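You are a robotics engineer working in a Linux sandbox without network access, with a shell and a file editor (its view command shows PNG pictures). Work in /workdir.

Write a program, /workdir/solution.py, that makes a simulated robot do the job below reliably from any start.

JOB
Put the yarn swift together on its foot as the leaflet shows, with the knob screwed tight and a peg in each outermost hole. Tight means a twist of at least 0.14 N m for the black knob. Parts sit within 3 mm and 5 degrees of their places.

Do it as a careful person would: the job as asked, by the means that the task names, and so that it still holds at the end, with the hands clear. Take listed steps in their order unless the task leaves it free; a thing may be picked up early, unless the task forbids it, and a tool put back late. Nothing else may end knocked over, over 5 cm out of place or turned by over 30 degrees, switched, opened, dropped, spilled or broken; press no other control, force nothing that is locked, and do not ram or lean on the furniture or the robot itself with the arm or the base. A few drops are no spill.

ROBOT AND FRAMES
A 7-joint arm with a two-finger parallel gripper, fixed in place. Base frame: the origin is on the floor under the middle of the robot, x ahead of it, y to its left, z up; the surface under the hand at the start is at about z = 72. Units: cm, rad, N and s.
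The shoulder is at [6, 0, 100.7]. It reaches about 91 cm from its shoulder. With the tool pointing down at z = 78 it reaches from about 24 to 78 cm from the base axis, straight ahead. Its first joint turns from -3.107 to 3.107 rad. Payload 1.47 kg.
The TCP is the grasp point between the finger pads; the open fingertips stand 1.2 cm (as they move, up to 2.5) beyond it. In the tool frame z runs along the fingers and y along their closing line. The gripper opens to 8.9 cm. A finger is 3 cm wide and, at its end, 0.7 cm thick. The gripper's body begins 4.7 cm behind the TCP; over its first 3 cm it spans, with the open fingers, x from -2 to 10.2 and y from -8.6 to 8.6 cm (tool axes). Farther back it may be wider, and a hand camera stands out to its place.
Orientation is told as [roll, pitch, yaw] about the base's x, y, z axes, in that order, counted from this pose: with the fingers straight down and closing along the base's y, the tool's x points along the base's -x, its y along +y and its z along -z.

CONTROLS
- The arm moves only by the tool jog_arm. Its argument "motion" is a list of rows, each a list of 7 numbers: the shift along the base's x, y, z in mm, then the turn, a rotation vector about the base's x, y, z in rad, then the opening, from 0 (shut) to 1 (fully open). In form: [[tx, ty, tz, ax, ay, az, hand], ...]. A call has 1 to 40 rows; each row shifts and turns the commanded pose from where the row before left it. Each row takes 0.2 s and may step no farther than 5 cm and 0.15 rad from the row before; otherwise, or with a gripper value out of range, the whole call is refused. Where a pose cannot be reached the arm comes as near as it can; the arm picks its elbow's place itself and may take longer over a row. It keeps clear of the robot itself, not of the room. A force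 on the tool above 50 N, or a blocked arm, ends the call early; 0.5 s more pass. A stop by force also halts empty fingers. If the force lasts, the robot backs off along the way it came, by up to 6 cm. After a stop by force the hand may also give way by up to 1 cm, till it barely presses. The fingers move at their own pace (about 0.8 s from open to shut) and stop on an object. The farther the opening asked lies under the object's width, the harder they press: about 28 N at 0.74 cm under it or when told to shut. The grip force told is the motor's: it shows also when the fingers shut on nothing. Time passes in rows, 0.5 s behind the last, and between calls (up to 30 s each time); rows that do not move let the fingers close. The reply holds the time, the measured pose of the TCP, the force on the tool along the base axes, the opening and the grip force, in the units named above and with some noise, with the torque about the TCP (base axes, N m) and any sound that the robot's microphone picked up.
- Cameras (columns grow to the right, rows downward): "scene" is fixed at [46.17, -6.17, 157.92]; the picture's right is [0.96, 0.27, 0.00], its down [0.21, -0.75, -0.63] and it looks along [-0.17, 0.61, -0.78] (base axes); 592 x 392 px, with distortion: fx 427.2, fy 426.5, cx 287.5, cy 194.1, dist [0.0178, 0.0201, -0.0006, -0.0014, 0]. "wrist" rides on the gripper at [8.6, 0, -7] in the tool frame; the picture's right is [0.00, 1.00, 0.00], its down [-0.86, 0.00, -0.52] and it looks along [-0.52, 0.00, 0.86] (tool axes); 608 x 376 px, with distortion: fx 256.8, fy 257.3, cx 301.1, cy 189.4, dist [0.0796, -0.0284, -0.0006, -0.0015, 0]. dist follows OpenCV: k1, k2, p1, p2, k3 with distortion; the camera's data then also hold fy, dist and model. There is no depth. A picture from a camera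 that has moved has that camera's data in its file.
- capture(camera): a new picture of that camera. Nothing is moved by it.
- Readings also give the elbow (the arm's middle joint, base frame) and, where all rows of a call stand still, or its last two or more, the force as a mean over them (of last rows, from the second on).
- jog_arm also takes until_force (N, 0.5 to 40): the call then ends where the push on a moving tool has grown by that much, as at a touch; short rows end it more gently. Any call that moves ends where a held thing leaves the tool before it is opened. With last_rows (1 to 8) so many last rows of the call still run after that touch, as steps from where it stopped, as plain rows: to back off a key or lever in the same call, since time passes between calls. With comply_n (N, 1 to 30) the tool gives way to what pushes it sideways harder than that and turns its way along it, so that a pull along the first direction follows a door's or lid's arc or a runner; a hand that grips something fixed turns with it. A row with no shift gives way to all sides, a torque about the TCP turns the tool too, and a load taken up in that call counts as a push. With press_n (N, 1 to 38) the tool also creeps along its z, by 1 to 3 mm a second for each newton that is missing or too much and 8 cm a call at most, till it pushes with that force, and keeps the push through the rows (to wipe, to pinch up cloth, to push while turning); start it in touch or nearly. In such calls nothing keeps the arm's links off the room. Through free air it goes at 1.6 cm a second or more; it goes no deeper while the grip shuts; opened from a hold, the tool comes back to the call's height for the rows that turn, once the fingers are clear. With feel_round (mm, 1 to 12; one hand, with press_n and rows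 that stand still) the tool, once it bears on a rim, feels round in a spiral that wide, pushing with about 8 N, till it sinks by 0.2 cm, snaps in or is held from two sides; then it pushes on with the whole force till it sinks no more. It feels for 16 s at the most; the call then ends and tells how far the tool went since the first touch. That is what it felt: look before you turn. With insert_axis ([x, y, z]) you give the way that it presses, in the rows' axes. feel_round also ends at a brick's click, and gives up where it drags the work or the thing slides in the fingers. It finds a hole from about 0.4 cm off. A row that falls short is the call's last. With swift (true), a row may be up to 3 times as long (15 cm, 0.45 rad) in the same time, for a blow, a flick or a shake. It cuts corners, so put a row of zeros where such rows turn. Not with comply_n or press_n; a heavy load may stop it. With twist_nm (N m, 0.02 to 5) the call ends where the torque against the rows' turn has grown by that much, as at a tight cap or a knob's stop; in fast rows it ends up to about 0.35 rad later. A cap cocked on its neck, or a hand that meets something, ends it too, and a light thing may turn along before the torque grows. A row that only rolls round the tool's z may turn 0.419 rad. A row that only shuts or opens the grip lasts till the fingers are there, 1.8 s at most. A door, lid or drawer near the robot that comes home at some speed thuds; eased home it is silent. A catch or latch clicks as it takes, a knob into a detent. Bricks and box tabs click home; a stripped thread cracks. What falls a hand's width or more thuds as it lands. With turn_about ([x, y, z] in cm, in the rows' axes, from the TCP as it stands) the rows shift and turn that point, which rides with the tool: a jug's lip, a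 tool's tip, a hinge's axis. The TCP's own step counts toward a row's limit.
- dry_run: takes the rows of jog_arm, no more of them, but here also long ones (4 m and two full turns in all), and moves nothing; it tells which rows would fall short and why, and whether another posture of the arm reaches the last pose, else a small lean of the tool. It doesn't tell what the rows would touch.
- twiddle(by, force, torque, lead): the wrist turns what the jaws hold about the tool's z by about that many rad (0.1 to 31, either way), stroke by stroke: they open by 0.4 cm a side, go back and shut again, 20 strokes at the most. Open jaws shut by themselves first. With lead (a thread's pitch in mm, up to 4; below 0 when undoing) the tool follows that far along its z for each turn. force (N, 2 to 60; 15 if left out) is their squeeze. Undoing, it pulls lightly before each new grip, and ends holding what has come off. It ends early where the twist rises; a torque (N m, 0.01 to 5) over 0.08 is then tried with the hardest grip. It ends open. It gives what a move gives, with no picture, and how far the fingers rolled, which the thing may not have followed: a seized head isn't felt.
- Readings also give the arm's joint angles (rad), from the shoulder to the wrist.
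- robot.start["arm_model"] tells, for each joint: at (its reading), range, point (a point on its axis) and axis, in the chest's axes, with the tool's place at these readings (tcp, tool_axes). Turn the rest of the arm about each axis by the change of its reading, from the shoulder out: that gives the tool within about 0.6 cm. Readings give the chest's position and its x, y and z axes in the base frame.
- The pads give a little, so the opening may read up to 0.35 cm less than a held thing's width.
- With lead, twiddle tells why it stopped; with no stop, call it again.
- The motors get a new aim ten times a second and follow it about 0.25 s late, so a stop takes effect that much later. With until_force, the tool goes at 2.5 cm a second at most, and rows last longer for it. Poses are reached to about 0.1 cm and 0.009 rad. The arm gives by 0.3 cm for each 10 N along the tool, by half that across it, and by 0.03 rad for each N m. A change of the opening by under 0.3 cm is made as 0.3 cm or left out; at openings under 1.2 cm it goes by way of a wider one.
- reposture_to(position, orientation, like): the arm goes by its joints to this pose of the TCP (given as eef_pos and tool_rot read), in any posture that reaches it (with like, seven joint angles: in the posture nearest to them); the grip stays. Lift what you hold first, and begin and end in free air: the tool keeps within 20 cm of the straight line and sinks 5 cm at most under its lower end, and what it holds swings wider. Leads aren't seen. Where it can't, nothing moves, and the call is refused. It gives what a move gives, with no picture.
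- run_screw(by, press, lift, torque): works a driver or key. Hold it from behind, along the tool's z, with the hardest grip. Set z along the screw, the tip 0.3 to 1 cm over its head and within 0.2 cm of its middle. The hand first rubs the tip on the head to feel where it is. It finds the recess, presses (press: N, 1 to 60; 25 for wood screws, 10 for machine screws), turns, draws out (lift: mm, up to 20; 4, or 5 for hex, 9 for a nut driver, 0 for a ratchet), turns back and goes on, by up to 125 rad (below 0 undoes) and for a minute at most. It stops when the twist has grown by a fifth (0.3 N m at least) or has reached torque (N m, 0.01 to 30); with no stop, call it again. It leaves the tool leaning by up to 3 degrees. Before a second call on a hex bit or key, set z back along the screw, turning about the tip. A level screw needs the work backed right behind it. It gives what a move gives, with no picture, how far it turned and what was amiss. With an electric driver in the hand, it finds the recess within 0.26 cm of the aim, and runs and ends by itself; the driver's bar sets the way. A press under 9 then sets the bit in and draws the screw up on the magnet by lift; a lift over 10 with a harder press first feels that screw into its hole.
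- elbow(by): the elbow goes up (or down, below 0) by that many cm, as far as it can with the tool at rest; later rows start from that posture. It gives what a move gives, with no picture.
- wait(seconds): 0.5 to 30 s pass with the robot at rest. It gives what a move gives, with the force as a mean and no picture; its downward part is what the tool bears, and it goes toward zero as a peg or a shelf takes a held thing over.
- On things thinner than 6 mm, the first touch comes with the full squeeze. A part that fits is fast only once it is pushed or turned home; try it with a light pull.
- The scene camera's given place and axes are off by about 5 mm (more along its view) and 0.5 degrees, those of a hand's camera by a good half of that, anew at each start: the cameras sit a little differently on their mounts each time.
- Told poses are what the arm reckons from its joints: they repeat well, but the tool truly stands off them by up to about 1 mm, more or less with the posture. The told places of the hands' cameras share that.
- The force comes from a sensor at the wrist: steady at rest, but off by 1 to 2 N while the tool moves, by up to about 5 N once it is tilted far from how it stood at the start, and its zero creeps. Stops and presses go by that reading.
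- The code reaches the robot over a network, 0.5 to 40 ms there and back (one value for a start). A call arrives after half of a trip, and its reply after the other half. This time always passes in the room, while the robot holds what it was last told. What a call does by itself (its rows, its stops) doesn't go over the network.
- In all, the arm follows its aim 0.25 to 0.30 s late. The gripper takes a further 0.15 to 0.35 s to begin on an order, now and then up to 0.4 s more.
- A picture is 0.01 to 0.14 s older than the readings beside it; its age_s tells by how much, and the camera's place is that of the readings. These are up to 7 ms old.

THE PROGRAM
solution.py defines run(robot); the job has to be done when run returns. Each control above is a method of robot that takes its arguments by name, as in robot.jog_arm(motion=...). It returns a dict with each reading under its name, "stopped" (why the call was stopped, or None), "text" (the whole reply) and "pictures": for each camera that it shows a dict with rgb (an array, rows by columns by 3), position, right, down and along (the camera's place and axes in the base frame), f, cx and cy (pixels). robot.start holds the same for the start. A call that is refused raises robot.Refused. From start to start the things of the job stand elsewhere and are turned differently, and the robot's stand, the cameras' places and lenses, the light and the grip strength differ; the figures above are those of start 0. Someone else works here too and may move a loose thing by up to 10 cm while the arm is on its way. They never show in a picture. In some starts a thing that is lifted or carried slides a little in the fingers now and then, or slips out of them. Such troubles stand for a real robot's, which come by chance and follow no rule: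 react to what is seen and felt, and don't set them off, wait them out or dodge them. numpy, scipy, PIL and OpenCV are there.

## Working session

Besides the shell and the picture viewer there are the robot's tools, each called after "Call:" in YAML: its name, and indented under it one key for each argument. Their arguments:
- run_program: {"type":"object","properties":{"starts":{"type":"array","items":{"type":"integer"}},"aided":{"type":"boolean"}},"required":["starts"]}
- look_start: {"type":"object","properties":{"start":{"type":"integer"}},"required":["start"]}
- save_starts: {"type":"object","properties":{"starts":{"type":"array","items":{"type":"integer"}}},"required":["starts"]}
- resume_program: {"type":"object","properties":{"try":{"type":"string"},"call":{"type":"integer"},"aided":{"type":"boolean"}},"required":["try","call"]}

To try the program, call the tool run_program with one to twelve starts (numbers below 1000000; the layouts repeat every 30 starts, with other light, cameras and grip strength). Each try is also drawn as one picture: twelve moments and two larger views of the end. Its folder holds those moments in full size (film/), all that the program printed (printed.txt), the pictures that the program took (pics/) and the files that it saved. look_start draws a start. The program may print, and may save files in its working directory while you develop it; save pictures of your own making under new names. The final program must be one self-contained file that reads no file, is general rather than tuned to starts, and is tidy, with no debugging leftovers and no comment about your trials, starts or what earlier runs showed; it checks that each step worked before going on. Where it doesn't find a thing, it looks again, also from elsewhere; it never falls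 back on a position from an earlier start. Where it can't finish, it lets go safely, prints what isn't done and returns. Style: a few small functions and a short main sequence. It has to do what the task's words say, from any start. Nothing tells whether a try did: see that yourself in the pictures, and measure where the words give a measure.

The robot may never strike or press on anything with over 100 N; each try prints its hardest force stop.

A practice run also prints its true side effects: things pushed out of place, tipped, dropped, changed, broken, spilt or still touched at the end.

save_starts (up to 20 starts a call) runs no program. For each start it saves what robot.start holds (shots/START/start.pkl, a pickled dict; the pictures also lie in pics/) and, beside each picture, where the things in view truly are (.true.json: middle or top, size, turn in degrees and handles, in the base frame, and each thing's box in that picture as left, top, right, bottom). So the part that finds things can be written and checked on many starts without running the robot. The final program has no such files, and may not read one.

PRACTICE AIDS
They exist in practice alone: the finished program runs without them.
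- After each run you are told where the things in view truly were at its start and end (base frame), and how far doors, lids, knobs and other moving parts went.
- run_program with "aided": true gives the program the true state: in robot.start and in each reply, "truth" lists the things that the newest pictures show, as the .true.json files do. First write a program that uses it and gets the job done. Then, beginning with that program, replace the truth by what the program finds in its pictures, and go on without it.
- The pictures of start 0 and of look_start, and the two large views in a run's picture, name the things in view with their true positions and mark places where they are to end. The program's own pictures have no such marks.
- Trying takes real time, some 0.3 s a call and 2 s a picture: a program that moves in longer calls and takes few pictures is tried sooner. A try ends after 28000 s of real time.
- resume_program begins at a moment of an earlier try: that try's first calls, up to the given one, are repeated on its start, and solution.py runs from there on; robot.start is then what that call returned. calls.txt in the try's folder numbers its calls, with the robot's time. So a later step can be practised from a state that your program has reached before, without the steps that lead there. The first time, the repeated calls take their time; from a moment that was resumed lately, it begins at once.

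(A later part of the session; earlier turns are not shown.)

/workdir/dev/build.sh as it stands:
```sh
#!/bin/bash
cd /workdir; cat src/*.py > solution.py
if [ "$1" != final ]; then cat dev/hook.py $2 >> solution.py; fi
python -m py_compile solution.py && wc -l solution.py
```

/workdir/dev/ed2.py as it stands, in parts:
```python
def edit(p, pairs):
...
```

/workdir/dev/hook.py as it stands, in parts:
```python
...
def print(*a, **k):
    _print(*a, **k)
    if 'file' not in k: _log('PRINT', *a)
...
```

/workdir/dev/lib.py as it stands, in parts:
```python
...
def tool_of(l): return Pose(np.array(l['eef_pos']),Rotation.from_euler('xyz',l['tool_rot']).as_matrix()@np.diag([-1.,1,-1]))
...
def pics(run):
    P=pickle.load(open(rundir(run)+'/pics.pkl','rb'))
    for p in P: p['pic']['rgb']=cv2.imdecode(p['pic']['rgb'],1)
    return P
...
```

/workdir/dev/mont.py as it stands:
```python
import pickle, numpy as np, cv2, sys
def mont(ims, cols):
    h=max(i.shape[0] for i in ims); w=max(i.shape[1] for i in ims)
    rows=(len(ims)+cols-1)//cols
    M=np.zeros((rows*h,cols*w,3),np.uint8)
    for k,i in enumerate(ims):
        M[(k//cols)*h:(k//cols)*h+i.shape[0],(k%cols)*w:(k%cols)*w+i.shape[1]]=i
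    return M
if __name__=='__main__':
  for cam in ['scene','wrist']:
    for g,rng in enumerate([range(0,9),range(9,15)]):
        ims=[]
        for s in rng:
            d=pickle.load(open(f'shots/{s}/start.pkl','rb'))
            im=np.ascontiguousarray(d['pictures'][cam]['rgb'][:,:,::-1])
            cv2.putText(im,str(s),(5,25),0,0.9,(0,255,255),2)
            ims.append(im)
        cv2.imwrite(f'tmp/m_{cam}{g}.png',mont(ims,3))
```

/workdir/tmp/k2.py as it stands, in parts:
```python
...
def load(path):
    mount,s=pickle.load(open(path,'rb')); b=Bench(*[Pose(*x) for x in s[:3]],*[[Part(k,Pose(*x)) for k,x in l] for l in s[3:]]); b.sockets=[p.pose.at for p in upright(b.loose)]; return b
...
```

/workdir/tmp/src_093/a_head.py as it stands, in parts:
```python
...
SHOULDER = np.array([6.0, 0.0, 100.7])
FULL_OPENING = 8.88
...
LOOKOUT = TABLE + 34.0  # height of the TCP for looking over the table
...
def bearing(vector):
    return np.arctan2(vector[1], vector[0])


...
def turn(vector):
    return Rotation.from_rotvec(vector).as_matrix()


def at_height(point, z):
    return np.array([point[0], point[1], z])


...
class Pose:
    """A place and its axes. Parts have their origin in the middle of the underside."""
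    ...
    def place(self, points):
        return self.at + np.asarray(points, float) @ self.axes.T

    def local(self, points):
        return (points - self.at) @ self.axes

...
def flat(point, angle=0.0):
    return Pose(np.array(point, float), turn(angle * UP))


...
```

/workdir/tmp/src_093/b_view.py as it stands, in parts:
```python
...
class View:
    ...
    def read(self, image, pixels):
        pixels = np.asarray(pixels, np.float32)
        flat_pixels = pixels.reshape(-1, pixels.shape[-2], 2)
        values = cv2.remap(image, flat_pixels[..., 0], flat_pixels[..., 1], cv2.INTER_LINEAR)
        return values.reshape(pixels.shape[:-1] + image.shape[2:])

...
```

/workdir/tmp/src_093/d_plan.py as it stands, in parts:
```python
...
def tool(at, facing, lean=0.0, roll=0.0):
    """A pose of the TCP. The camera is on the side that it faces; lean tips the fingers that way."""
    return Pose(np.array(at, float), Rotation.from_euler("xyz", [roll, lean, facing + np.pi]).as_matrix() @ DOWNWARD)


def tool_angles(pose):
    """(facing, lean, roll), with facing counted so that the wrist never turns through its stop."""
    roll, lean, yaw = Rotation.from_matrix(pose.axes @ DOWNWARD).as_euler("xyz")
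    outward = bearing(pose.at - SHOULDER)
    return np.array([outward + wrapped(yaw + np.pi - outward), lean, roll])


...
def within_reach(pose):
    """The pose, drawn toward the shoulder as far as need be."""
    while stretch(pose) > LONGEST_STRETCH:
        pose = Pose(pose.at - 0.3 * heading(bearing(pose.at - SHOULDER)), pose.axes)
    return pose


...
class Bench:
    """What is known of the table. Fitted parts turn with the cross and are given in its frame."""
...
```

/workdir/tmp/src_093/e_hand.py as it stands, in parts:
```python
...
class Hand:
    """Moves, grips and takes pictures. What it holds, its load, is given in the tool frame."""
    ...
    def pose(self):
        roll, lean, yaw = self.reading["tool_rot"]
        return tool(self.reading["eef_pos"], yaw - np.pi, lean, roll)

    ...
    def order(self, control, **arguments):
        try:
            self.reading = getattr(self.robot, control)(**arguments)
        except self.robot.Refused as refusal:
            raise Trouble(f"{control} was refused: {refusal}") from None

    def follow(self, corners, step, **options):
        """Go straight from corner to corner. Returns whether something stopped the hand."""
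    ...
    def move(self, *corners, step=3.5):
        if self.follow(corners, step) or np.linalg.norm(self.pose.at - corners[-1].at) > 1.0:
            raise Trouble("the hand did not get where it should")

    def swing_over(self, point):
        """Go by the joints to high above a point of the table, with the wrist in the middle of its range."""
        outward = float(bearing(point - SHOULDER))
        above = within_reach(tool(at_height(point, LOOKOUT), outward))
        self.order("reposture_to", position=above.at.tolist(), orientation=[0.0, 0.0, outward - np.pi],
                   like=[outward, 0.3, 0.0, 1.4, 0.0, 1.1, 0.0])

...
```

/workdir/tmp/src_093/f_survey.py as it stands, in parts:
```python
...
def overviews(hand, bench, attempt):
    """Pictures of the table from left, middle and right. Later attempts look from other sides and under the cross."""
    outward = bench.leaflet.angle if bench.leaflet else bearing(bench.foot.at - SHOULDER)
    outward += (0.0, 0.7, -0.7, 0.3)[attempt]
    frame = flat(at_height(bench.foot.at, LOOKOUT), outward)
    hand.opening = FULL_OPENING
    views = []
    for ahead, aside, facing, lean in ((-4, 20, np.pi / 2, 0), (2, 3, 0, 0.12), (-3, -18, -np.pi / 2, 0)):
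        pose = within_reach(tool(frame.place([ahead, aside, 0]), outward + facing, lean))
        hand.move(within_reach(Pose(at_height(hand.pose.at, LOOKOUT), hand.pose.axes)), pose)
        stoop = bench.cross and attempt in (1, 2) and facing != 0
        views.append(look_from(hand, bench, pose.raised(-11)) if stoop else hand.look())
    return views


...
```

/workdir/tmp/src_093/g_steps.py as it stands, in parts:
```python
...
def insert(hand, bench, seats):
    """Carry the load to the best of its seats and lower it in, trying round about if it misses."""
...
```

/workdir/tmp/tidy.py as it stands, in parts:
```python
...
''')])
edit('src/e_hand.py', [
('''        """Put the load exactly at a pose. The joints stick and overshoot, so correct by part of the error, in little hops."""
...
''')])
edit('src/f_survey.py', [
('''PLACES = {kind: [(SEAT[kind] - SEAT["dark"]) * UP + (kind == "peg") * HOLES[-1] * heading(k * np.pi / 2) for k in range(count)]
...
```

Call:
run_program:
  starts: [15,16,17,18,19,20,21,22,23,24]

```text
start 15: the program ran to its end; ended at 806 s after 298 calls; force stops 0; side effects: none; picture: runs/093_start15/film.png
truly, at the start (base frame, cm): brass washer middle [43.6, 16.1, 73.4], turned -41.0 degrees; dark swift arm middle [20.7, 53.7, 72.9], turned -47.0 degrees; pale swift arm middle [15.1, 59.3, 72.9], turned -39.0 degrees; swift peg middle [56.0, 27.7, 77.5], turned -41.0 degrees; swift peg middle [53.1, 30.2, 77.5], turned -41.0 degrees; swift peg middle [53.6, 24.8, 77.5], turned -41.0 degrees; swift peg middle [50.7, 27.3, 77.5], turned -41.0 degrees; black knob middle [42.4, 39.9, 73.0], turned -28.0 degrees; leaflet middle [57.0, 52.4, 85.3], turned -44.0 degrees; peg board middle [46.5, 19.5, 73.0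], turned -41.0 degrees
truly, at the end (base frame, cm): dark swift arm middle [34.3, 37.2, 78.6], turned 14.0 degrees; pale swift arm middle [34.3, 37.2, 78.6], turned -77.0 degrees; swift peg middle [18.5, 33.5, 83.0], turned 94.0 degrees; swift peg middle [50.1, 40.8, 83.0], turned 34.0 degrees; swift peg middle [30.4, 52.9, 83.0], turned -86.0 degrees; swift peg middle [38.3, 21.4, 83.0], turned -56.0 degrees; black knob middle [34.3, 37.1, 80.6], turned -112.0 degrees; peg board middle [46.5, 19.5, 73.0], turned -41.0 degrees; leaflet middle [57.0, 52.4, 85.3], turned -44.0 degrees
The swift is put together.

start 16: the program ran to its end; ended at 980 s after 375 calls; force stops 0; side effects: none; picture: runs/093_start16/film.png
truly, at the start (base frame, cm): brass washer middle [44.1, 24.6, 73.4], turned -44.0 degrees; dark swift arm middle [27.4, 50.1, 72.9], turned 107.0 degrees; pale swift arm middle [22.0, 71.2, 72.9], turned -48.0 degrees; swift peg middle [57.2, 35.4, 77.5], turned -44.0 degrees; swift peg middle [54.5, 38.1, 77.5], turned -44.0 degrees; swift peg middle [54.5, 32.7, 77.5], turned -44.0 degrees; swift peg middle [51.8, 35.3, 77.5], turned -44.0 degrees; black knob middle [38.9, 33.1, 73.0], turned -61.0 degrees; peg board middle [47.2, 27.9, 73.0], turned -44.0 degrees
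truly, at the end (base frame, cm): dark swift arm middle [34.3, 44.2, 78.6], turned 82.0 degrees; pale swift arm middle [34.3, 44.2, 78.6], turned -8.0 degrees; swift peg middle [18.2, 46.4, 83.0], turned 70.0 degrees; swift peg middle [50.4, 42.1, 83.0], turned 89.0 degrees; swift peg middle [32.1, 28.2, 83.0], turned -83.0 degrees; swift peg middle [36.5, 60.3, 83.0], turned -52.0 degrees; black knob middle [34.3, 44.2, 80.6], turned -8.0 degrees; peg board middle [47.2, 27.9, 73.0], turned -44.0 degrees; leaflet middle [57.3, 60.2, 85.3], turned -45.0 degrees
the peg has slid in the fingers; looking again
the peg has slid in the fingers; looking again
the peg has slid in the fingers; looking again
The swift is put together.

start 17: the program ran to its end; ended at 846 s after 312 calls; force stops 0; side effects: none; picture: runs/093_start17/film.png
truly, at the start (base frame, cm): brass washer middle [43.0, 26.3, 73.4], turned -58.0 degrees; dark swift arm middle [29.0, 61.6, 72.9], turned -48.0 degrees; pale swift arm middle [19.9, 65.0, 72.9], turned -46.0 degrees; swift peg middle [58.4, 33.7, 77.5], turned -58.0 degrees; swift peg middle [56.4, 36.9, 77.5], turned -58.0 degrees; swift peg middle [55.2, 31.7, 77.5], turned -58.0 degrees; swift peg middle [53.1, 34.9, 77.5], turned -58.0 degrees; black knob middle [27.8, 44.7, 73.0], turned -61.0 degrees; peg board middle [46.9, 28.7, 73.0], turned -58.0 degrees; leaflet middle [60.4, 55.7, 85.3], turned -46.0 degrees
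truly, at the end (base frame, cm): dark swift arm middle [37.8, 40.7, 78.6], turned 36.0 degrees; pale swift arm middle [37.8, 40.7, 78.6], turned -52.0 degrees; swift peg middle [47.2, 27.5, 83.0], turned -51.0 degrees; swift peg middle [28.3, 53.9, 83.0], turned -133.0 degrees; swift peg middle [24.9, 30.8, 83.0], turned 40.0 degrees; swift peg middle [50.6, 50.6, 83.0], turned -9.0 degrees; black knob middle [37.8, 40.7, 80.6], turned -118.0 degrees; peg board middle [46.8, 28.7, 73.0], turned -58.0 degrees; leaflet middle [60.4, 55.7, 85.3], turned -46.0 degrees
the knob has moved; looking again
the peg has slid in the fingers; looking again
The swift is put together.

start 18: the program ran to its end; ended at 965 s after 417 calls; force stops 0; side effects: none; picture: runs/093_start18/film.png
truly, at the start (base frame, cm): brass washer middle [42.2, 29.1, 73.4], turned -33.0 degrees; dark swift arm middle [28.6, 47.2, 72.9], turned 176.0 degrees; pale swift arm middle [28.6, 71.4, 72.9], turned -46.0 degrees; swift peg middle [53.1, 42.2, 77.5], turned -33.0 degrees; swift peg middle [49.9, 44.2, 77.5], turned -33.0 degrees; swift peg middle [51.0, 39.0, 77.5], turned -33.0 degrees; swift peg middle [47.8, 41.1, 77.5], turned -33.0 degrees; black knob middle [44.8, 15.8, 73.0], turned 9.0 degrees
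truly, at the end (base frame, cm): dark swift arm middle [37.8, 40.7, 78.6], turned 53.0 degrees; pale swift arm middle [37.9, 40.7, 78.6], turned -37.0 degrees; swift peg middle [24.9, 50.5, 83.0], turned 41.0 degrees; swift peg middle [50.8, 30.9, 83.0], turned -29.0 degrees; swift peg middle [28.1, 27.8, 83.0], turned -118.0 degrees; swift peg middle [47.7, 53.6, 83.0], turned -62.0 degrees; black knob middle [37.8, 40.7, 80.6], turned 41.0 degrees; peg board middle [44.6, 32.9, 73.0], turned -33.0 degrees; leaflet middle [59.4, 57.1, 85.3], turned -46.0 degrees; light switch rocker middle [74.6, 57.7, 119.3], turned to 7.0 degrees (shut -7.0, open 7.0)
truly, parts that move: light switch rocker turns from -7 (shut) to 7 (open) degrees: 7 at the start, 7 to 7 on the way, 7 at the end
The swift is put together.

start 19: the program ran to its end; ended at 731 s after 269 calls; force stops 0; side effects: none; picture: runs/093_start19/film.png
truly, at the start (base frame, cm): brass washer middle [53.3, 20.7, 73.4], turned -23.0 degrees; dark swift arm middle [35.3, 39.4, 72.9], turned -18.0 degrees; pale swift arm middle [28.8, 56.4, 72.9], turned -39.0 degrees; swift peg middle [61.5, 35.6, 77.5], turned -23.0 degrees; swift peg middle [58.0, 37.0, 77.5], turned -23.0 degrees; swift peg middle [60.1, 32.1, 77.5], turned -23.0 degrees; swift peg middle [56.5, 33.5, 77.5], turned -23.0 degrees; black knob middle [53.5, 6.9, 73.0], turned -93.0 degrees
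truly, at the end (base frame, cm): dark swift arm middle [45.0, 33.5, 78.6], turned -128.0 degrees; pale swift arm middle [44.9, 33.6, 78.6], turned -38.0 degrees; swift peg middle [32.1, 43.5, 83.0], turned 28.0 degrees; swift peg middle [57.8, 23.6, 83.0], turned -11.0 degrees; swift peg middle [54.9, 46.4, 83.0], turned -172.0 degrees; swift peg middle [35.0, 20.8, 83.0], turned -111.0 degrees; black knob middle [44.9, 33.6, 80.6], turned -61.0 degrees; peg board middle [55.0, 24.9, 73.0], turned -23.0 degrees; leaflet middle [65.3, 52.3, 85.3], turned -46.0 degrees; light switch rocker middle [81.7, 50.6, 119.3], turned to 7.0 degrees (shut -7.0, open 7.0)
truly, parts that move: light switch rocker turns from -7 (shut) to 7 (open) degrees: 7 at the start, 7 to 7 on the way, 7 at the end
the knob has moved; looking again
The swift is put together.

start 20: the program ran to its end; ended at 510 s after 146 calls; force stops 0; side effects: none; picture: runs/093_start20/film.png
truly, at the start (base frame, cm): brass washer middle [53.7, 25.8, 73.4], turned -47.0 degrees; dark swift arm middle [34.0, 60.0, 72.9], turned -46.0 degrees; pale swift arm middle [26.0, 60.2, 72.9], turned 132.0 degrees; swift peg middle [67.4, 35.9, 77.5], turned -47.0 degrees; swift peg middle [64.8, 38.7, 77.5], turned -47.0 degrees; swift peg middle [64.6, 33.3, 77.5], turned -47.0 degrees; swift peg middle [62.0, 36.1, 77.5], turned -47.0 degrees; black knob middle [59.0, 32.8, 73.4], turned -168.0 degrees
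truly, at the end (base frame, cm): dark swift arm middle [44.9, 40.7, 78.6], turned 30.0 degrees; pale swift arm middle [44.9, 40.7, 78.6], turned 119.0 degrees; swift peg middle [67.6, 35.8, 77.5], turned -47.0 degrees; swift peg middle [65.0, 38.6, 77.5], turned -47.0 degrees; swift peg middle [64.8, 33.2, 77.5], turned -47.0 degrees; swift peg middle [62.2, 36.0, 77.5], turned -47.0 degrees; black knob middle [44.9, 40.7, 80.6], turned -88.0 degrees; leaflet middle [67.2, 55.3, 85.3], turned -43.0 degrees; peg board middle [57.2, 28.8, 73.0], turned -47.0 degrees
Not done: knob, peg (the hand did not get where it should)

start 21: the program ran to its end; ended at 701 s after 262 calls; force stops 0; side effects: none; picture: runs/093_start21/film.png
truly, at the start (base frame, cm): brass washer middle [34.6, 25.1, 73.4], turned -45.0 degrees; dark swift arm middle [13.3, 60.8, 72.9], turned -43.0 degrees; pale swift arm middle [14.9, 70.7, 72.9], turned -43.0 degrees; swift peg middle [47.9, 35.7, 77.5], turned -45.0 degrees; swift peg middle [45.3, 38.4, 77.5], turned -45.0 degrees; swift peg middle [45.2, 33.0, 77.5], turned -45.0 degrees; swift peg middle [42.6, 35.7, 77.5], turned -45.0 degrees; black knob middle [23.4, 28.3, 73.0], turned -62.0 degrees
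truly, at the end (base frame, cm): dark swift arm middle [27.2, 44.2, 78.6], turned 23.0 degrees; pale swift arm middle [27.3, 44.3, 78.6], turned -68.0 degrees; swift peg middle [21.0, 59.2, 83.0], turned 9.0 degrees; swift peg middle [33.5, 29.3, 83.0], turned -61.0 degrees; swift peg middle [42.2, 50.5, 83.0], turned -23.0 degrees; swift peg middle [12.3, 38.1, 83.0], turned 29.0 degrees; black knob middle [27.2, 44.2, 80.6], turned -106.0 degrees; peg board middle [37.8, 28.3, 73.0], turned -45.0 degrees; leaflet middle [50.0, 58.9, 85.3], turned -49.0 degrees; light switch rocker middle [64.0, 61.2, 119.3], turned to 7.0 degrees (shut -7.0, open 7.0)
truly, parts that move: light switch rocker turns from -7 (shut) to 7 (open) degrees: 7 at the start, 7 to 7 on the way, 7 at the end
The swift is put together.

start 22: the program ran to its end; ended at 695 s after 259 calls; force stops 0; side effects: none; picture: runs/093_start22/film.png
truly, at the start (base frame, cm): brass washer middle [58.6, 16.3, 73.4], turned -45.0 degrees; dark swift arm middle [36.2, 53.1, 72.9], turned -44.0 degrees; pale swift arm middle [35.6, 61.7, 72.9], turned 131.0 degrees; swift peg middle [71.9, 27.0, 77.5], turned -45.0 degrees; swift peg middle [69.2, 29.7, 77.5], turned -45.0 degrees; swift peg middle [69.2, 24.3, 77.5], turned -45.0 degrees; swift peg middle [66.5, 27.0, 77.5], turned -45.0 degrees; black knob middle [53.1, 47.1, 73.0], turned -102.0 degrees
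truly, at the end (base frame, cm): dark swift arm middle [48.4, 37.2, 78.6], turned 15.0 degrees; pale swift arm middle [48.5, 37.2, 78.6], turned 105.0 degrees; swift peg middle [64.2, 41.4, 83.0], turned 1.0 degrees; swift peg middle [32.8, 33.0, 83.0], turned 92.0 degrees; swift peg middle [52.6, 21.5, 83.0], turned -62.0 degrees; swift peg middle [44.2, 52.8, 83.0], turned -120.0 degrees; black knob middle [48.4, 37.1, 80.6], turned -42.0 degrees; peg board middle [61.8, 19.5, 73.0], turned -45.0 degrees; leaflet middle [71.2, 50.7, 85.3], turned -46.0 degrees; light switch rocker middle [85.2, 54.1, 119.3], turned to 7.0 degrees (shut -7.0, open 7.0)
truly, parts that move: light switch rocker turns from -7 (shut) to 7 (open) degrees: 7 at the start, 7 to 7 on the way, 7 at the end
The swift is put together.

start 23: the program ran to its end; ended at 756 s after 281 calls; force stops 0; side effects: none; picture: runs/093_start23/film.png
truly, at the start (base frame, cm): brass washer middle [45.7, 28.7, 73.4], turned -52.0 degrees; dark swift arm middle [25.4, 54.4, 72.9], turned -46.0 degrees; pale swift arm middle [19.6, 63.7, 72.9], turned -41.0 degrees; swift peg middle [60.2, 37.6, 77.5], turned -52.0 degrees; swift peg middle [57.8, 40.6, 77.5], turned -52.0 degrees; swift peg middle [57.2, 35.3, 77.5], turned -52.0 degrees; swift peg middle [54.8, 38.3, 77.5], turned -52.0 degrees; black knob middle [32.7, 30.4, 73.0], turned -167.0 degrees; peg board middle [49.2, 31.5, 73.0], turned -52.0 degrees
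truly, at the end (base frame, cm): dark swift arm middle [37.9, 40.6, 78.6], turned 37.0 degrees; pale swift arm middle [37.9, 40.7, 78.6], turned -52.0 degrees; swift peg middle [28.1, 53.6, 83.0], turned 13.0 degrees; swift peg middle [47.7, 27.7, 83.0], turned -57.0 degrees; swift peg middle [25.2, 30.7, 83.0], turned 47.0 degrees; swift peg middle [50.7, 50.7, 83.0], turned 84.0 degrees; black knob middle [37.8, 40.7, 80.6], turned -61.0 degrees; peg board middle [49.2, 31.5, 73.0], turned -52.0 degrees; leaflet middle [61.6, 55.9, 85.3], turned -46.0 degrees
the peg has slid in the fingers; looking again
The swift is put together.

start 24: the program ran to its end; ended at 786 s after 308 calls; force stops 0; side effects: none; picture: runs/093_start24/film.png
truly, at the start (base frame, cm): brass washer middle [58.8, 22.2, 73.4], turned -20.0 degrees; dark swift arm middle [38.8, 58.0, 72.9], turned -49.0 degrees; pale swift arm middle [31.3, 60.6, 72.9], turned -40.0 degrees; swift peg middle [66.2, 37.5, 77.5], turned -20.0 degrees; swift peg middle [62.7, 38.8, 77.5], turned -20.0 degrees; swift peg middle [65.0, 33.9, 77.5], turned -20.0 degrees; swift peg middle [61.4, 35.2, 77.5], turned -20.0 degrees; black knob middle [50.5, 11.7, 73.0], turned -68.0 degrees
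truly, at the end (base frame, cm): dark swift arm middle [48.5, 37.1, 78.6], turned -45.0 degrees; pale swift arm middle [48.4, 37.1, 78.6], turned -136.0 degrees; swift peg middle [59.8, 25.5, 83.0], turned -4.0 degrees; swift peg middle [37.0, 48.6, 83.0], turned 35.0 degrees; swift peg middle [60.0, 48.5, 83.0], turned -134.0 degrees; swift peg middle [36.9, 25.7, 83.0], turned -126.0 degrees; black knob middle [48.4, 37.1, 80.6], turned -32.0 degrees; peg board middle [60.3, 26.4, 73.0], turned -20.0 degrees; leaflet middle [71.1, 53.1, 85.3], turned -47.0 degrees
a part slipped out of the fingers; looking again
The swift is put together.
```

```bash
cd /workdir; ls runs/093_start20 runs/093_start20/pics | head -20; tail -12 runs/093_start20/calls.txt | cut -c1-260; cut -c1-60 runs/093_start18/calls.txt | awk '{print $3}' | uniq -c | tr '\n' ' ' | cut -c1-300
```

```text
runs/093_start20:
calls.txt
film
film.png
pics
printed.txt
solution.py

runs/093_start20/pics:
000_scene.json
000_scene.png
000_wrist.json
000_wrist.png
004_wrist.json
004_wrist.png
006_wrist.json
006_wrist.png
009_wrist.json
009_wrist.png
012_wrist.json
135 319.2 s jog_arm
136 320.5 s jog_arm
137 321.7 s jog_arm
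138 323.4 s jog_arm
139 324.9 s jog_arm
140 326.1 s jog_arm
141 327.3 s jog_arm
142 382.0 s twiddle
143 445.7 s twiddle
144 504.9 s twiddle
145 506.9 s jog_arm
146 509.9 s jog_arm
    417 s 
```

View /workdir/runs/093_start20/film.png

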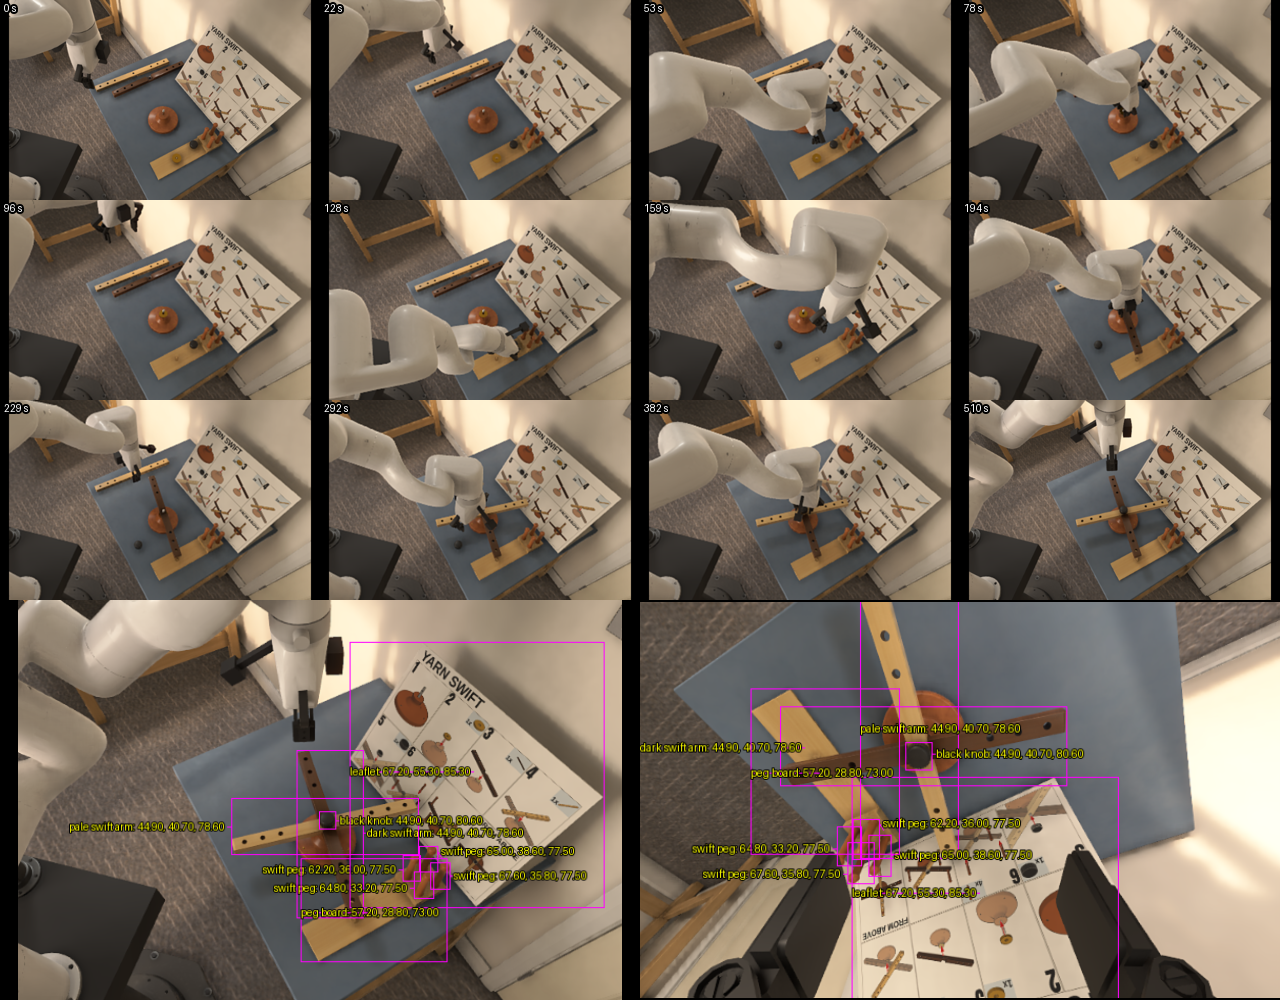

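```bash
cd /workdir && cat > tmp/r20.py <<'EOF'
def _run(robot):
    hand = Hand(robot); r = robot.start
    _print(r['eef_pos'], r['tool_rot'], r['joint angles'], r['elbow'], np.round(tool_angles(hand.pose),2))
    _print([(j['range']) for j in r['arm_model']['joints']] if 'arm_model' in r else list(r))
    b = Bench(flat([44.9,40.7,72]), flat([44.9,40.7,77.7])); b.leaflet = flat([60,50,72], np.radians(47))
    try: overviews(hand, b, 0)
    except Trouble as t: _print(t, hand.reading['text'])
EOF
dev/build.sh dev tmp/r20.py
```

```text
1595 solution.py
```

Call:
resume_program:
  try: "093_start20"
  call: 145

```text
start 20: the program crashed; ended at 507 s after 0 calls; force stops 0; side effects: none; picture: runs/094_start20/film.png
truly, at the start (base frame, cm): brass washer middle [53.7, 25.8, 73.4], turned -47.0 degrees; dark swift arm middle [34.0, 60.0, 72.9], turned -46.0 degrees; pale swift arm middle [26.0, 60.2, 72.9], turned 132.0 degrees; swift peg middle [67.4, 35.9, 77.5], turned -47.0 degrees; swift peg middle [64.8, 38.7, 77.5], turned -47.0 degrees; swift peg middle [64.6, 33.3, 77.5], turned -47.0 degrees; swift peg middle [62.0, 36.1, 77.5], turned -47.0 degrees; black knob middle [59.0, 32.8, 73.4], turned -168.0 degrees
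truly, at the end (base frame, cm): dark swift arm middle [44.9, 40.7, 78.6], turned 30.0 degrees; pale swift arm middle [44.9, 40.7, 78.6], turned 119.0 degrees; swift peg middle [67.6, 35.8, 77.5], turned -47.0 degrees; swift peg middle [65.0, 38.6, 77.5], turned -47.0 degrees; swift peg middle [64.8, 33.2, 77.5], turned -47.0 degrees; swift peg middle [62.2, 36.0, 77.5], turned -47.0 degrees; black knob middle [44.9, 40.7, 80.6], turned -88.0 degrees; peg board middle [57.2, 28.8, 73.0], turned -47.0 degrees; leaflet middle [67.2, 55.3, 85.3], turned -43.0 degrees
[44.96, 40.68, 86.87] [-0.002, -0.01, 0.771] [1.794, 0.941, -1.332, 1.735, 0.963, 1.272, 2.597] [5.6, 24.89, 116.99] [ 3.91 -0.01 -0.  ]
Traceback (most recent call last):
  File "solution.py", line 1584, in run
    try: _run(_Rec(robot))
         ~~~~^^^^^^^^^^^^^
  File "solution.py", line 1592, in _run
    _print([(j['range']) for j in r['arm_model']['joints']] if 'arm_model' in r else list(r))
                                  ~~~~~~~~~~~~~~^^^^^^^^^^
KeyError: 'joints'
```

```bash
cd /workdir && sed -i "/arm_model/d" tmp/r20.py && dev/build.sh dev tmp/r20.py && cat > tmp/post.py <<'EOF'
exec(open('/workdir/dev/lib.py').read())
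for run in sorted(glob.glob('runs/092_*')+glob.glob('runs/085_*')):
    P=pickle.load(open(run+'/pics.pkl','rb'))
    J=np.array([p['reading']['joint angles'] for p in P]); E=np.array([p['reading']['elbow'] for p in P])
    tw=np.array([tool_angles(tool_of(p['reading']))[0]-bearing(np.array(p['reading']['eef_pos'])-SHOULDER) for p in P])
    L=open(run+'/log.txt').read()
    print(run[5:], 'j3',J[:,2].min(),J[:,2].max(),'elbow z min',E[:,2].min(),'j7',J[:,6].min(),J[:,6].max(),'j7+tw',np.round([(J[:,6]+tw).min(),(J[:,6]+tw).max()],2))
EOF
python tmp/post.py; python - <<'EOF'
import pickle
s=pickle.load(open('/workdir/shots/0/start.pkl','rb')); m=s['arm_model']; print({k:(v if k not in('tool_axes',) else '') for k,v in m.items()} if isinstance(m,dict) else m)
EOF
```

```text
1594 solution.py
085_start240 j3 -1.059 0.59 elbow z min 109.61 j7 -1.531 1.639 j7+tw [-0.39  0.75]
085_start242 j3 -0.236 0.712 elbow z min 111.29 j7 -1.442 1.569 j7+tw [-0.07  0.19]
085_start243 j3 -0.426 0.827 elbow z min 113.21 j7 -1.461 1.595 j7+tw [-0.15  0.26]
085_start244 j3 -0.199 1.1 elbow z min 113.79 j7 -1.593 1.599 j7+tw [-0.22  0.29]
085_start245 j3 -0.255 0.581 elbow z min 110.49 j7 -1.408 1.553 j7+tw [-0.14  0.22]
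085_start246 j3 -0.778 0.941 elbow z min 115.21 j7 -1.531 1.604 j7+tw [-0.86  0.27]
085_start247 j3 -0.131 2.03 elbow z min 115.11 j7 -1.553 1.648 j7+tw [-0.37  0.65]
085_start248 j3 -0.44 0.45 elbow z min 115.11 j7 -1.574 2.267 j7+tw [-0.14  0.11]
085_start249 j3 0.002 2.033 elbow z min 108.6 j7 -1.372 1.773 j7+tw [-0.16  0.6 ]
085_start250 j3 -0.25 0.686 elbow z min 114.79 j7 -1.45 1.593 j7+tw [-0.5   0.22]
085_start251 j3 -0.168 1.232 elbow z min 109.01 j7 -1.431 1.604 j7+tw [-0.11  0.44]
085_start252 j3 -0.513 0.614 elbow z min 107.9 j7 -1.389 1.85 j7+tw [-0.12  0.94]
092_start253 j3 -0.25 0.803 elbow z min 121.6 j7 -1.587 1.56 j7+tw [-0.13  0.28]
092_start254 j3 -0.496 0.681 elbow z min 113.9 j7 -1.869 1.585 j7+tw [-0.56  0.16]
092_start274 j3 -0.724 1.068 elbow z min 113.69 j7 -1.428 1.871 j7+tw [-0.24  0.3 ]
092_start276 j3 -0.447 0.963 elbow z min 114.81 j7 -1.531 1.613 j7+tw [-0.87  0.28]
092_start280 j3 -0.264 0.831 elbow z min 114.3 j7 -1.436 1.571 j7+tw [-0.31  0.23]
092_start283 j3 -0.003 2.203 elbow z min 120.1 j7 -1.593 1.555 j7+tw [-0.35  0.42]
092_start284 j3 -0.431 0.93 elbow z min 114.11 j7 -1.888 1.74 j7+tw [-0.59  0.26]
092_start300 j3 -0.436 1.227 elbow z min 109.8 j7 -2.039 1.583 j7+tw [-0.16  0.34]
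092_start301 j3 -0.55 0.644 elbow z min 109.49 j7 -1.424 1.649 j7+tw [-0.28  0.58]
092_start302 j3 -0.216 0.768 elbow z min 111.4 j7 -1.412 1.58 j7+tw [-0.27  0.22]
092_start303 j3 -0.3 0.829 elbow z min 113.2 j7 -1.471 1.597 j7+tw [-0.15  0.27]
092_start305 j3 -0.414 0.56 elbow z min 110.7 j7 -1.41 1.562 j7+tw [-0.29  0.36]
{'at': [1.11125, -0.48171, 0.01676, 2.22006, 0.0082, 1.4022, -2.01655], 'range': [[-3.05433, 3.05433], [-2.02458, 2.05949], [-3.05433, 3.05433], [-0.05236, 3.15905], [-3.05433, 3.05433], [-1.65806, 3.10669], [-3.05433, 3.05433]], 'point': [[6.0, 0.0, 0.0], [6.0, 0.0, 0.0], [-0.02, -12.17, 25.96], [1.96, -7.96, 28.4], [17.03, 23.7, 30.33], [17.03, 23.7, 30.33], [20.31, 30.57, 20.64]], 'axis': [[0.0, 0.0, 1.0], [-0.8963, 0.4435, 0.0], [-0.2055, -0.4153, 0.8862], [-0.9027, 0.4301, -0.0078], [0.4253, 0.8896, -0.1667], [-0.9022, 0.4314, 0.0003], [0.0002, 0.0012, -1.0]], 'slides': [False, False, False, False, False, False, False], 'tcp': [20.32, 30.59, 5.66], 'tool_axes': ''}
```

Call:
resume_program:
  try: "093_start20"
  call: 145

```text
start 20: the program ran to its end; ended at 510 s after 1 calls; force stops 0; side effects: none; picture: runs/095_start20/film.png
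truly, at the start (base frame, cm): brass washer middle [53.7, 25.8, 73.4], turned -47.0 degrees; dark swift arm middle [34.0, 60.0, 72.9], turned -46.0 degrees; pale swift arm middle [26.0, 60.2, 72.9], turned 132.0 degrees; swift peg middle [67.4, 35.9, 77.5], turned -47.0 degrees; swift peg middle [64.8, 38.7, 77.5], turned -47.0 degrees; swift peg middle [64.6, 33.3, 77.5], turned -47.0 degrees; swift peg middle [62.0, 36.1, 77.5], turned -47.0 degrees; black knob middle [59.0, 32.8, 73.4], turned -168.0 degrees
truly, at the end (base frame, cm): dark swift arm middle [44.9, 40.7, 78.6], turned 30.0 degrees; pale swift arm middle [44.9, 40.7, 78.6], turned 119.0 degrees; swift peg middle [67.6, 35.8, 77.5], turned -47.0 degrees; swift peg middle [65.0, 38.6, 77.5], turned -47.0 degrees; swift peg middle [64.8, 33.2, 77.5], turned -47.0 degrees; swift peg middle [62.2, 36.0, 77.5], turned -47.0 degrees; black knob middle [44.9, 40.7, 80.6], turned -88.0 degrees; leaflet middle [67.2, 55.3, 85.3], turned -43.0 degrees; peg board middle [57.2, 28.8, 73.0], turned -47.0 degrees
[44.96, 40.68, 86.87] [-0.002, -0.01, 0.771] [1.794, 0.941, -1.332, 1.735, 0.963, 1.272, 2.597] [5.6, 24.89, 116.99] [ 3.91 -0.01 -0.  ]
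the hand did not get where it should clock: 509.8
eef_pos: [39.63, 44.03, 105.98]
tool_rot: [-0.002, -0.01, 0.315]
contact_force: [0.4, -0.2, 0.2]
wrist_torque: [0.02, 0.07, 0.0]
gripper_width: 8.88
finger_force: 0.0
joint angles: [1.639, 1.407, -2.243, 1.339, 1.546, 2.25, 3.06]
elbow: [8.1, 28.6, 108.71]
out of reach, approached as far as the arm can: row 12 (row 12: joint 7 at its end (1 is at the shoulder); short by 1.5 cm and 0.105 rad)
joints allow a turn about the tool's z of: [0.0, -6.109]
chest position: [-0.01, -0.01, 100.7]
chest axes: [[1.0, 0.0002, 0.0], [-0.0002, 1.0, 0.0], [0.0, 0.0, 1.0]]
```

```bash
cd /workdir; cat > tmp/post.py <<'EOF'
exec(open('/workdir/dev/lib.py').read())
for run in sys.argv[1:]:
    P=pickle.load(open('runs/'+run+'/pics.pkl','rb'))
    print(run,' '.join(f"{'S' if p['reading']['eef_pos'][2]>105.5 else ''}{p['reading']['joint angles'][2]:.1f}/{p['reading']['joint angles'][6]:.1f}" for p in P).replace('0.','.'))
EOF
python tmp/post.py 092_start283 085_start249 085_start252; awk '{print $2, $4}' runs/093_start18/calls.txt | awk '{c=substr($2,1,1); if($2=="capture") c="C"; if($2=="twiddle") c="T"; printf "%s", c} END{print ""}' | sed 's/jjjjj*/J/g'; ls runs/093_start18/pics | wc -l
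```

```text
092_start283 S.3/-1.1 S.2/.1 S-.0/1.2 .5/1.6 .4/-.0 .4/-1.6 S.5/-1.1 S.3/.1 S.1/1.2 .2/.6 .1/.3 .1/.4 .3/-.0 S.5/-1.1 S.3/.1 S.2/1.2 .5/.7 .5/.4 .5/.6 .5/-1.2 S.8/-1.1 S.6/.1 S.4/1.2 .8/.7 .8/.5 .8/.7 .9/.4 S.9/-1.1 S.8/.0 S.7/1.2 .9/.8 .9/.5 .8/.7 1.1/.2 S.6/-1.1 S.4/.1 S.3/1.2 .4/.8 .3/.5 .4/-1.2 .5/-1.3 .5/-1.3 .5/-1.3 .5/-1.3 .5/-1.3 S.7/-1.1 S.6/.0 S.4/1.2 .6/.3 .5/.0 .5/.2 .5/-1.4 .5/-1.4 .5/-1.4 .5/-1.4 .5/-1.4 S.8/-1.1 S.6/.0 S.5/1.2 .6/1.2 .6/.9 .6/1.1 .9/.8 .9/.8 .9/.8 .9/.8 .9/.8 S1.2/-1.2 S1.2/-.1 S1.3/1.0 2.2/-.1 2.1/-.4 2.2/-.3 1.9/.1 1.8/-.1 1.8/-.2 1.8/-.2 1.8/-.2 S2.0/-1.1 S2.1/.2 S2.0/1.3
085_start249 S.5/-1.1 S.4/.1 S.2/1.2 .6/1.7 .8/.1 .9/-1.4 S.9/-.8 S.7/.3 S.4/1.4 .4/.1 .2/-.3 .3/-.1 .5/.1 S.8/-.8 S.6/.3 S.3/1.4 .7/1.0 .8/.8 .7/1.0 1.0/-.5 S1.2/-.7 S1.0/.3 S.8/1.3 .9/1.1 .9/1.1 .9/1.1 1.3/1.5 S1.6/-.4 S1.7/.7 S2.0/1.8 1.0/1.2 1.2/1.1 1.0/1.2 1.4/.6 S.9/-.8 S.6/.3 S.4/1.4 .4/-.7 .3/-.8 .1/.8 .3/1.2 .1/.8 S.6/-.8 S.4/.3 S.2/1.4 .2/-.8 .0/-1.0 .0/-.1 .1/1.1 .0/-.2 S.4/-.9 S.2/.3 S.1/1.4 .1/1.0 .0/.8 .1/1.0 .3/1.3 .3/1.2 .3/1.3 .3/1.3 .3/1.3 S.7/-.8 S.5/.3 S.3/1.4 .3/.3 .2/-.0 .3/.1 .3/.5 .3/.5 .3/.5 .3/.5 .3/.5 S.6/-.8 S.4/.3 S.2/1.4 .2/-1.2 .1/-1.2 .2/-1.2 .5/-.5 .5/-.4 .5/-.4 .6/-.4 .6/-.4 S.5/-.8 S.3/.3 S.2/1.4 .3/.3 .2/-.0 .2/.1 .4/-.8 .4/-.8 .4/-.8 .4/-.8 .4/-.8 S.7/-.8 S.5/.3 S.3/1.4
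085_start252 S.3/-1.1 S.1/.1 S-.2/1.2 .0/1.6 .3/.1 .6/-1.4 S.5/-.9 S.2/.3 S-.0/1.5 .1/.1 -.0/-.2 .0/-.0 .2/.0 .2/.0 S.5/-.9 S.2/.3 S-.1/1.4 .3/.7 .3/.5 .2/.6 .4/-.6 .4/-.6 S.6/-.9 S.3/.3 S.1/1.5 .2/1.1 .2/1.2 .2/1.2 .0/1.9 S.2/-1.0 S-.0/.3 S-.3/1.4 -.3/.7 -.0/.1 -.3/.5 .1/.2 S.2/-1.0 S-.0/.3 S-.3/1.4 -.1/-.8 -.1/-.9 -.1/-.9 -.1/.3 -.1/.3 -.1/.3 -.1/.3 -.1/.3 S.1/-1.0 S-.2/.2 S-.4/1.4 -.2/.0 -.2/-.2 -.2/-.1 -.3/.7 -.3/.6 -.3/.6 -.3/.6 -.3/.6 S.1/-1.0 S-.3/.2 S-.5/1.4 -.2/-1.1 -.2/-1.2 -.2/-1.1 -.0/-.4 .0/-.4 .0/-.4 .0/-.4 .0/-.4 S.0/-1.0 S-.3/.2 S-.5/1.4 -.3/-.1 -.3/-.3 -.3/-.2 -.0/-1.0 -.0/-.9 -.1/-1.0 -.1/-1.0 -.1/-1.0 S.1/-1.0 S-.1/.2 S-.5/1.4
rjCjCjCjCjCjCjCjCjCjCjCjCJCJCjCjCjCjCjCJCJCJCJCJCJCJCJCJCJCJCJCJCJCJCJCJCJCjCjCjCjCjCJCJCjCjCjCjCjCJCJTTTjjCjCjCjCjCjCJCjjjCjCjCjCJCjCjCjCjCjCJCjjjCjCjCjCJCjCjCjCjCjCJCJCjCjCjCJCjCjCjCjCjCJCJCjCjCjCJCjCjC
198
```

```bash
cd /workdir && cat > tmp/fk.py <<'EOF'
exec(open('/workdir/dev/lib.py').read())
s=pickle.load(open('shots/0/start.pkl','rb')); m=s['arm_model']; chest=np.array([0,0,100.7])
def fk(q):
    R=np.eye(3); t=np.zeros(3); pts=[]
    for a,p,ax,qq in zip(m['at'],m['point'],m['axis'],q):
        p=np.array(p); r=turn(np.array(ax)*(qq-a)); pts.append(t+R@p+chest); t=t+R@(p-r@p); R=R@r
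    return t+R@np.array(m['tcp'])+chest, R@np.array(m['tool_axes']).T, pts
def ik(pose,q0):
    f=lambda q:np.r_[fk(q)[0]-pose.at,30*Rotation.from_matrix(fk(q)[1]@pose.axes.T).as_rotvec(),0.3*(q-q0)]
    return least_squares(f,q0).x
def load(path):
    mount,s=pickle.load(open(path,'rb')); return Bench(*[Pose(*x) for x in s[:3]])
for run in sorted(glob.glob('runs/092_*')+glob.glob('runs/085_*')):
    P=pickle.load(open(run+'/pics.pkl','rb')); b=load(run+'/state_washer.pkl'); out=[]
    for p,n in zip(P,P[1:]):
        q=np.array(p['reading']['joint angles'])
        if n['reading']['eef_pos'][2]>105.5 and p['reading']['eef_pos'][2]<105 and (abs(q[2])>1 or abs(q[6])>2):
            t=tool_of(p['reading']); q=ik(within_reach(Pose(at_height(t.at,LOOKOUT),t.axes)),q)
            o=bearing(b.foot.at-SHOULDER); g=ik(within_reach(tool(at_height(b.foot.at,LOOKOUT),o)),np.array([o,.3,0,1.4,0,1.1,0]))
            path=[fk(q+(g-q)*u) for u in np.linspace(0,1,21)]
            body=np.array([Pose(x[0],x[1]).place([[0,0,1.2],[10.2,0,-7],[0,8.6,-5],[0,-8.6,-5]]) for x in path]).reshape(-1,3)
            a,e=path[0][0],path[-1][0]; dev=max(min(np.linalg.norm(x[0]-(a+(e-a)*u)) for u in np.linspace(0,1,30)) for x in path)
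            out.append(f"j3 {q[2]:.1f} dev {dev:.0f} low {body[:,2].min():.0f} depth {b.leaflet.local(body)[:,0].max():.0f} tilt {max(np.arccos(-x[1][2,2]) for x in path):.1f}")
    if out: print(run[5:],' | '.join(out))
print(ik(tool([44.9,40.7,106],.8),np.array([.8,.3,0,1.4,0,1.1,0])))
EOF
python tmp/fk.py
```

```text
085_start247 j3 2.0 dev 10 low 95 depth -8 tilt 0.2 | j3 1.8 dev 9 low 96 depth -8 tilt 0.2 | j3 1.3 dev 5 low 100 depth -6 tilt 0.2 | j3 1.9 dev 12 low 93 depth -7 tilt 0.3
085_start249 j3 0.9 dev 1 low 105 depth -8 tilt 0.0 | j3 1.9 dev 10 low 95 depth -8 tilt 0.3 | j3 1.8 dev 11 low 95 depth -8 tilt 0.3
085_start251 j3 1.3 dev 4 low 101 depth -7 tilt 0.1
092_start283 j3 1.0 dev 1 low 105 depth -7 tilt 0.0 | j3 2.1 dev 6 low 99 depth -6 tilt 0.1
092_start300 j3 1.9 dev 11 low 94 depth -7 tilt 0.5
[ 0.81  0.3   0.    1.39 -0.    1.45  0.01]/workdir/tmp/fk.py:23: RuntimeWarning: invalid value encountered in arccos
  out.append(f"j3 {q[2]:.1f} dev {dev:.0f} low {body[:,2].min():.0f} depth {b.leaflet.local(body)[:,0].max():.0f} tilt {max(np.arccos(-x[1][2,2]) for x in path):.1f}")
```

```bash
cd /workdir && python - <<'EOF'
import sys; sys.path.insert(0,'dev'); from ed2 import edit
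edit('src/e_hand.py', [
('''    def swing_over(self, point):''',
'''    def rise(self):
        """Go up to look over the table. There, turn back a wrist that is far round and raise an elbow that has sunk."""
        if abs(self.pose.at[2] - LOOKOUT) > 1.0:
            self.move(within_reach(Pose(at_height(self.pose.at, LOOKOUT), self.pose.axes)))
        upper_arm, wrist = itemgetter(2, 6)(self.reading["joint angles"])
        if abs(wrist) > 2.0:
            roll = (-wrist / 25 * self.pose.axes[:, 2]).tolist()
            self.order("jog_arm", motion=[[0.0] * 3 + roll + [self.opening / FULL_OPENING]] * 25)
        if abs(upper_arm) > 0.8:
            self.order("elbow", by=20.0)

    def swing_over(self, point):''')])
edit('src/f_survey.py', [
('''        hand.move(within_reach(Pose(at_height(hand.pose.at, LOOKOUT), hand.pose.axes)), pose)
''','''        hand.rise()
        hand.follow([pose], step=3.5)
''')])
EOF
awk 'length>120 {print FILENAME":"FNR": "length}' src/*.py
cat > tmp/r20.py <<'EOF'
def _run(robot):
    hand = Hand(robot); r = robot.start
    b = Bench(flat([44.9,40.7,72]), flat([44.9,40.7,77.7])); b.leaflet = flat([60,50,72], np.radians(47))
    o = hand.order
    def spy(c, **k): o(c, **k); r = hand.reading; _print(c, r['clock'], r['eef_pos'], r['tool_rot'], r['joint angles'], r['elbow'], r['stopped'], r['text'].count('\n'), r['text'].split('\n')[0][:150])
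    hand.order = spy
    overviews(hand, b, 0)
    for by in (-20, 20, 20): hand.order('elbow', by=by)
    _print(hand.reading['text'])
EOF
dev/build.sh dev tmp/r20.py
```

```text
1609 solution.py
```

Call:
resume_program:
  try: "093_start20"
  call: 145

```text
start 20: the program ran to its end; ended at 534 s after 12 calls; force stops 0; side effects: none; picture: runs/096_start20/film.png
truly, at the start (base frame, cm): brass washer middle [53.7, 25.8, 73.4], turned -47.0 degrees; dark swift arm middle [34.0, 60.0, 72.9], turned -46.0 degrees; pale swift arm middle [26.0, 60.2, 72.9], turned 132.0 degrees; swift peg middle [67.4, 35.9, 77.5], turned -47.0 degrees; swift peg middle [64.8, 38.7, 77.5], turned -47.0 degrees; swift peg middle [64.6, 33.3, 77.5], turned -47.0 degrees; swift peg middle [62.0, 36.1, 77.5], turned -47.0 degrees; black knob middle [59.0, 32.8, 73.4], turned -168.0 degrees
truly, at the end (base frame, cm): dark swift arm middle [44.9, 40.7, 78.6], turned 30.0 degrees; pale swift arm middle [44.9, 40.7, 78.6], turned 119.0 degrees; swift peg middle [67.6, 35.8, 77.5], turned -47.0 degrees; swift peg middle [65.0, 38.6, 77.5], turned -47.0 degrees; swift peg middle [64.8, 33.2, 77.5], turned -47.0 degrees; swift peg middle [62.2, 36.0, 77.5], turned -47.0 degrees; black knob middle [44.9, 40.7, 80.6], turned -88.0 degrees; peg board middle [57.2, 28.8, 73.0], turned -47.0 degrees; leaflet middle [67.2, 55.3, 85.3], turned -43.0 degrees
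jog_arm 509.0 [44.99, 40.65, 106.01] [-0.002, -0.012, 0.771] [1.724, 0.766, -1.499, 1.358, 0.773, 1.662, 2.724] [8.0, 21.2, 121.51] None 12 clock: 509.0
jog_arm 514.6 [44.89, 40.73, 106.02] [-0.002, 0.009, -2.786] [1.557, 0.461, -1.014, 1.386, 0.387, 1.497, 0.211] [10.7, 15.4, 125.72] None 11 clock: 514.6
elbow 516.1 [44.94, 40.66, 106.05] [-0.002, 0.011, -2.789] [0.967, 0.298, -0.197, 1.401, 0.056, 1.436, 0.419] [14.5, 10.51, 127.19] None 11 clock: 516.1
jog_arm 520.5 [27.54, 51.43, 106.0] [0.004, 0.002, -0.752] [1.028, 0.281, 0.178, 1.424, -0.049, 1.436, -1.185] [12.01, 11.69, 127.39] None 12 clock: 520.5
jog_arm 524.2 [44.09, 44.14, 106.02] [-0.005, 0.118, -2.318] [0.904, 0.267, -0.056, 1.468, 0.017, 1.288, 0.024] [14.1, 9.88, 127.59] None 12 clock: 524.2
jog_arm 528.0 [56.06, 26.16, 106.04] [0.001, 0.002, 2.391] [0.794, 0.332, -0.396, 1.372, 0.126, 1.463, 1.154] [17.4, 8.7, 126.8] None 12 clock: 528.0
elbow 530.4 [56.0, 26.29, 105.91] [0.003, 0.005, 2.394] [1.152, 1.41, -2.258, 1.272, 1.606, 2.271, 0.581] [21.2, 24.29, 108.7] None 10 clock: 530.4
elbow 532.5 [56.03, 26.18, 106.04] [0.002, 0.002, 2.391] [1.056, 0.394, -0.754, 1.368, 0.265, 1.484, 1.068] [16.4, 11.12, 126.3] None 11 clock: 532.5
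elbow 533.7 [56.02, 26.19, 106.02] [0.002, 0.002, 2.391] [0.754, 0.326, -0.342, 1.375, 0.106, 1.459, 1.166] [17.52, 8.3, 126.88] None 11 clock: 533.7
clock: 533.7
eef_pos: [56.02, 26.19, 106.02]
tool_rot: [0.002, 0.002, 2.391]
contact_force: [0.0, -0.3, 0.0]
wrist_torque: [0.04, 0.0, 0.0]
gripper_width: 8.88
finger_force: 0.1
joint angles: [0.754, 0.326, -0.342, 1.375, 0.106, 1.459, 1.166]
elbow: [17.52, 8.3, 126.88]
out of reach, approached as far as the arm can: row 1
chest position: [-0.01, -0.01, 100.7]
chest axes: [[1.0, 0.0, 0.0], [0.0, 1.0, 0.0], [0.0, 0.0, 1.0]]
```

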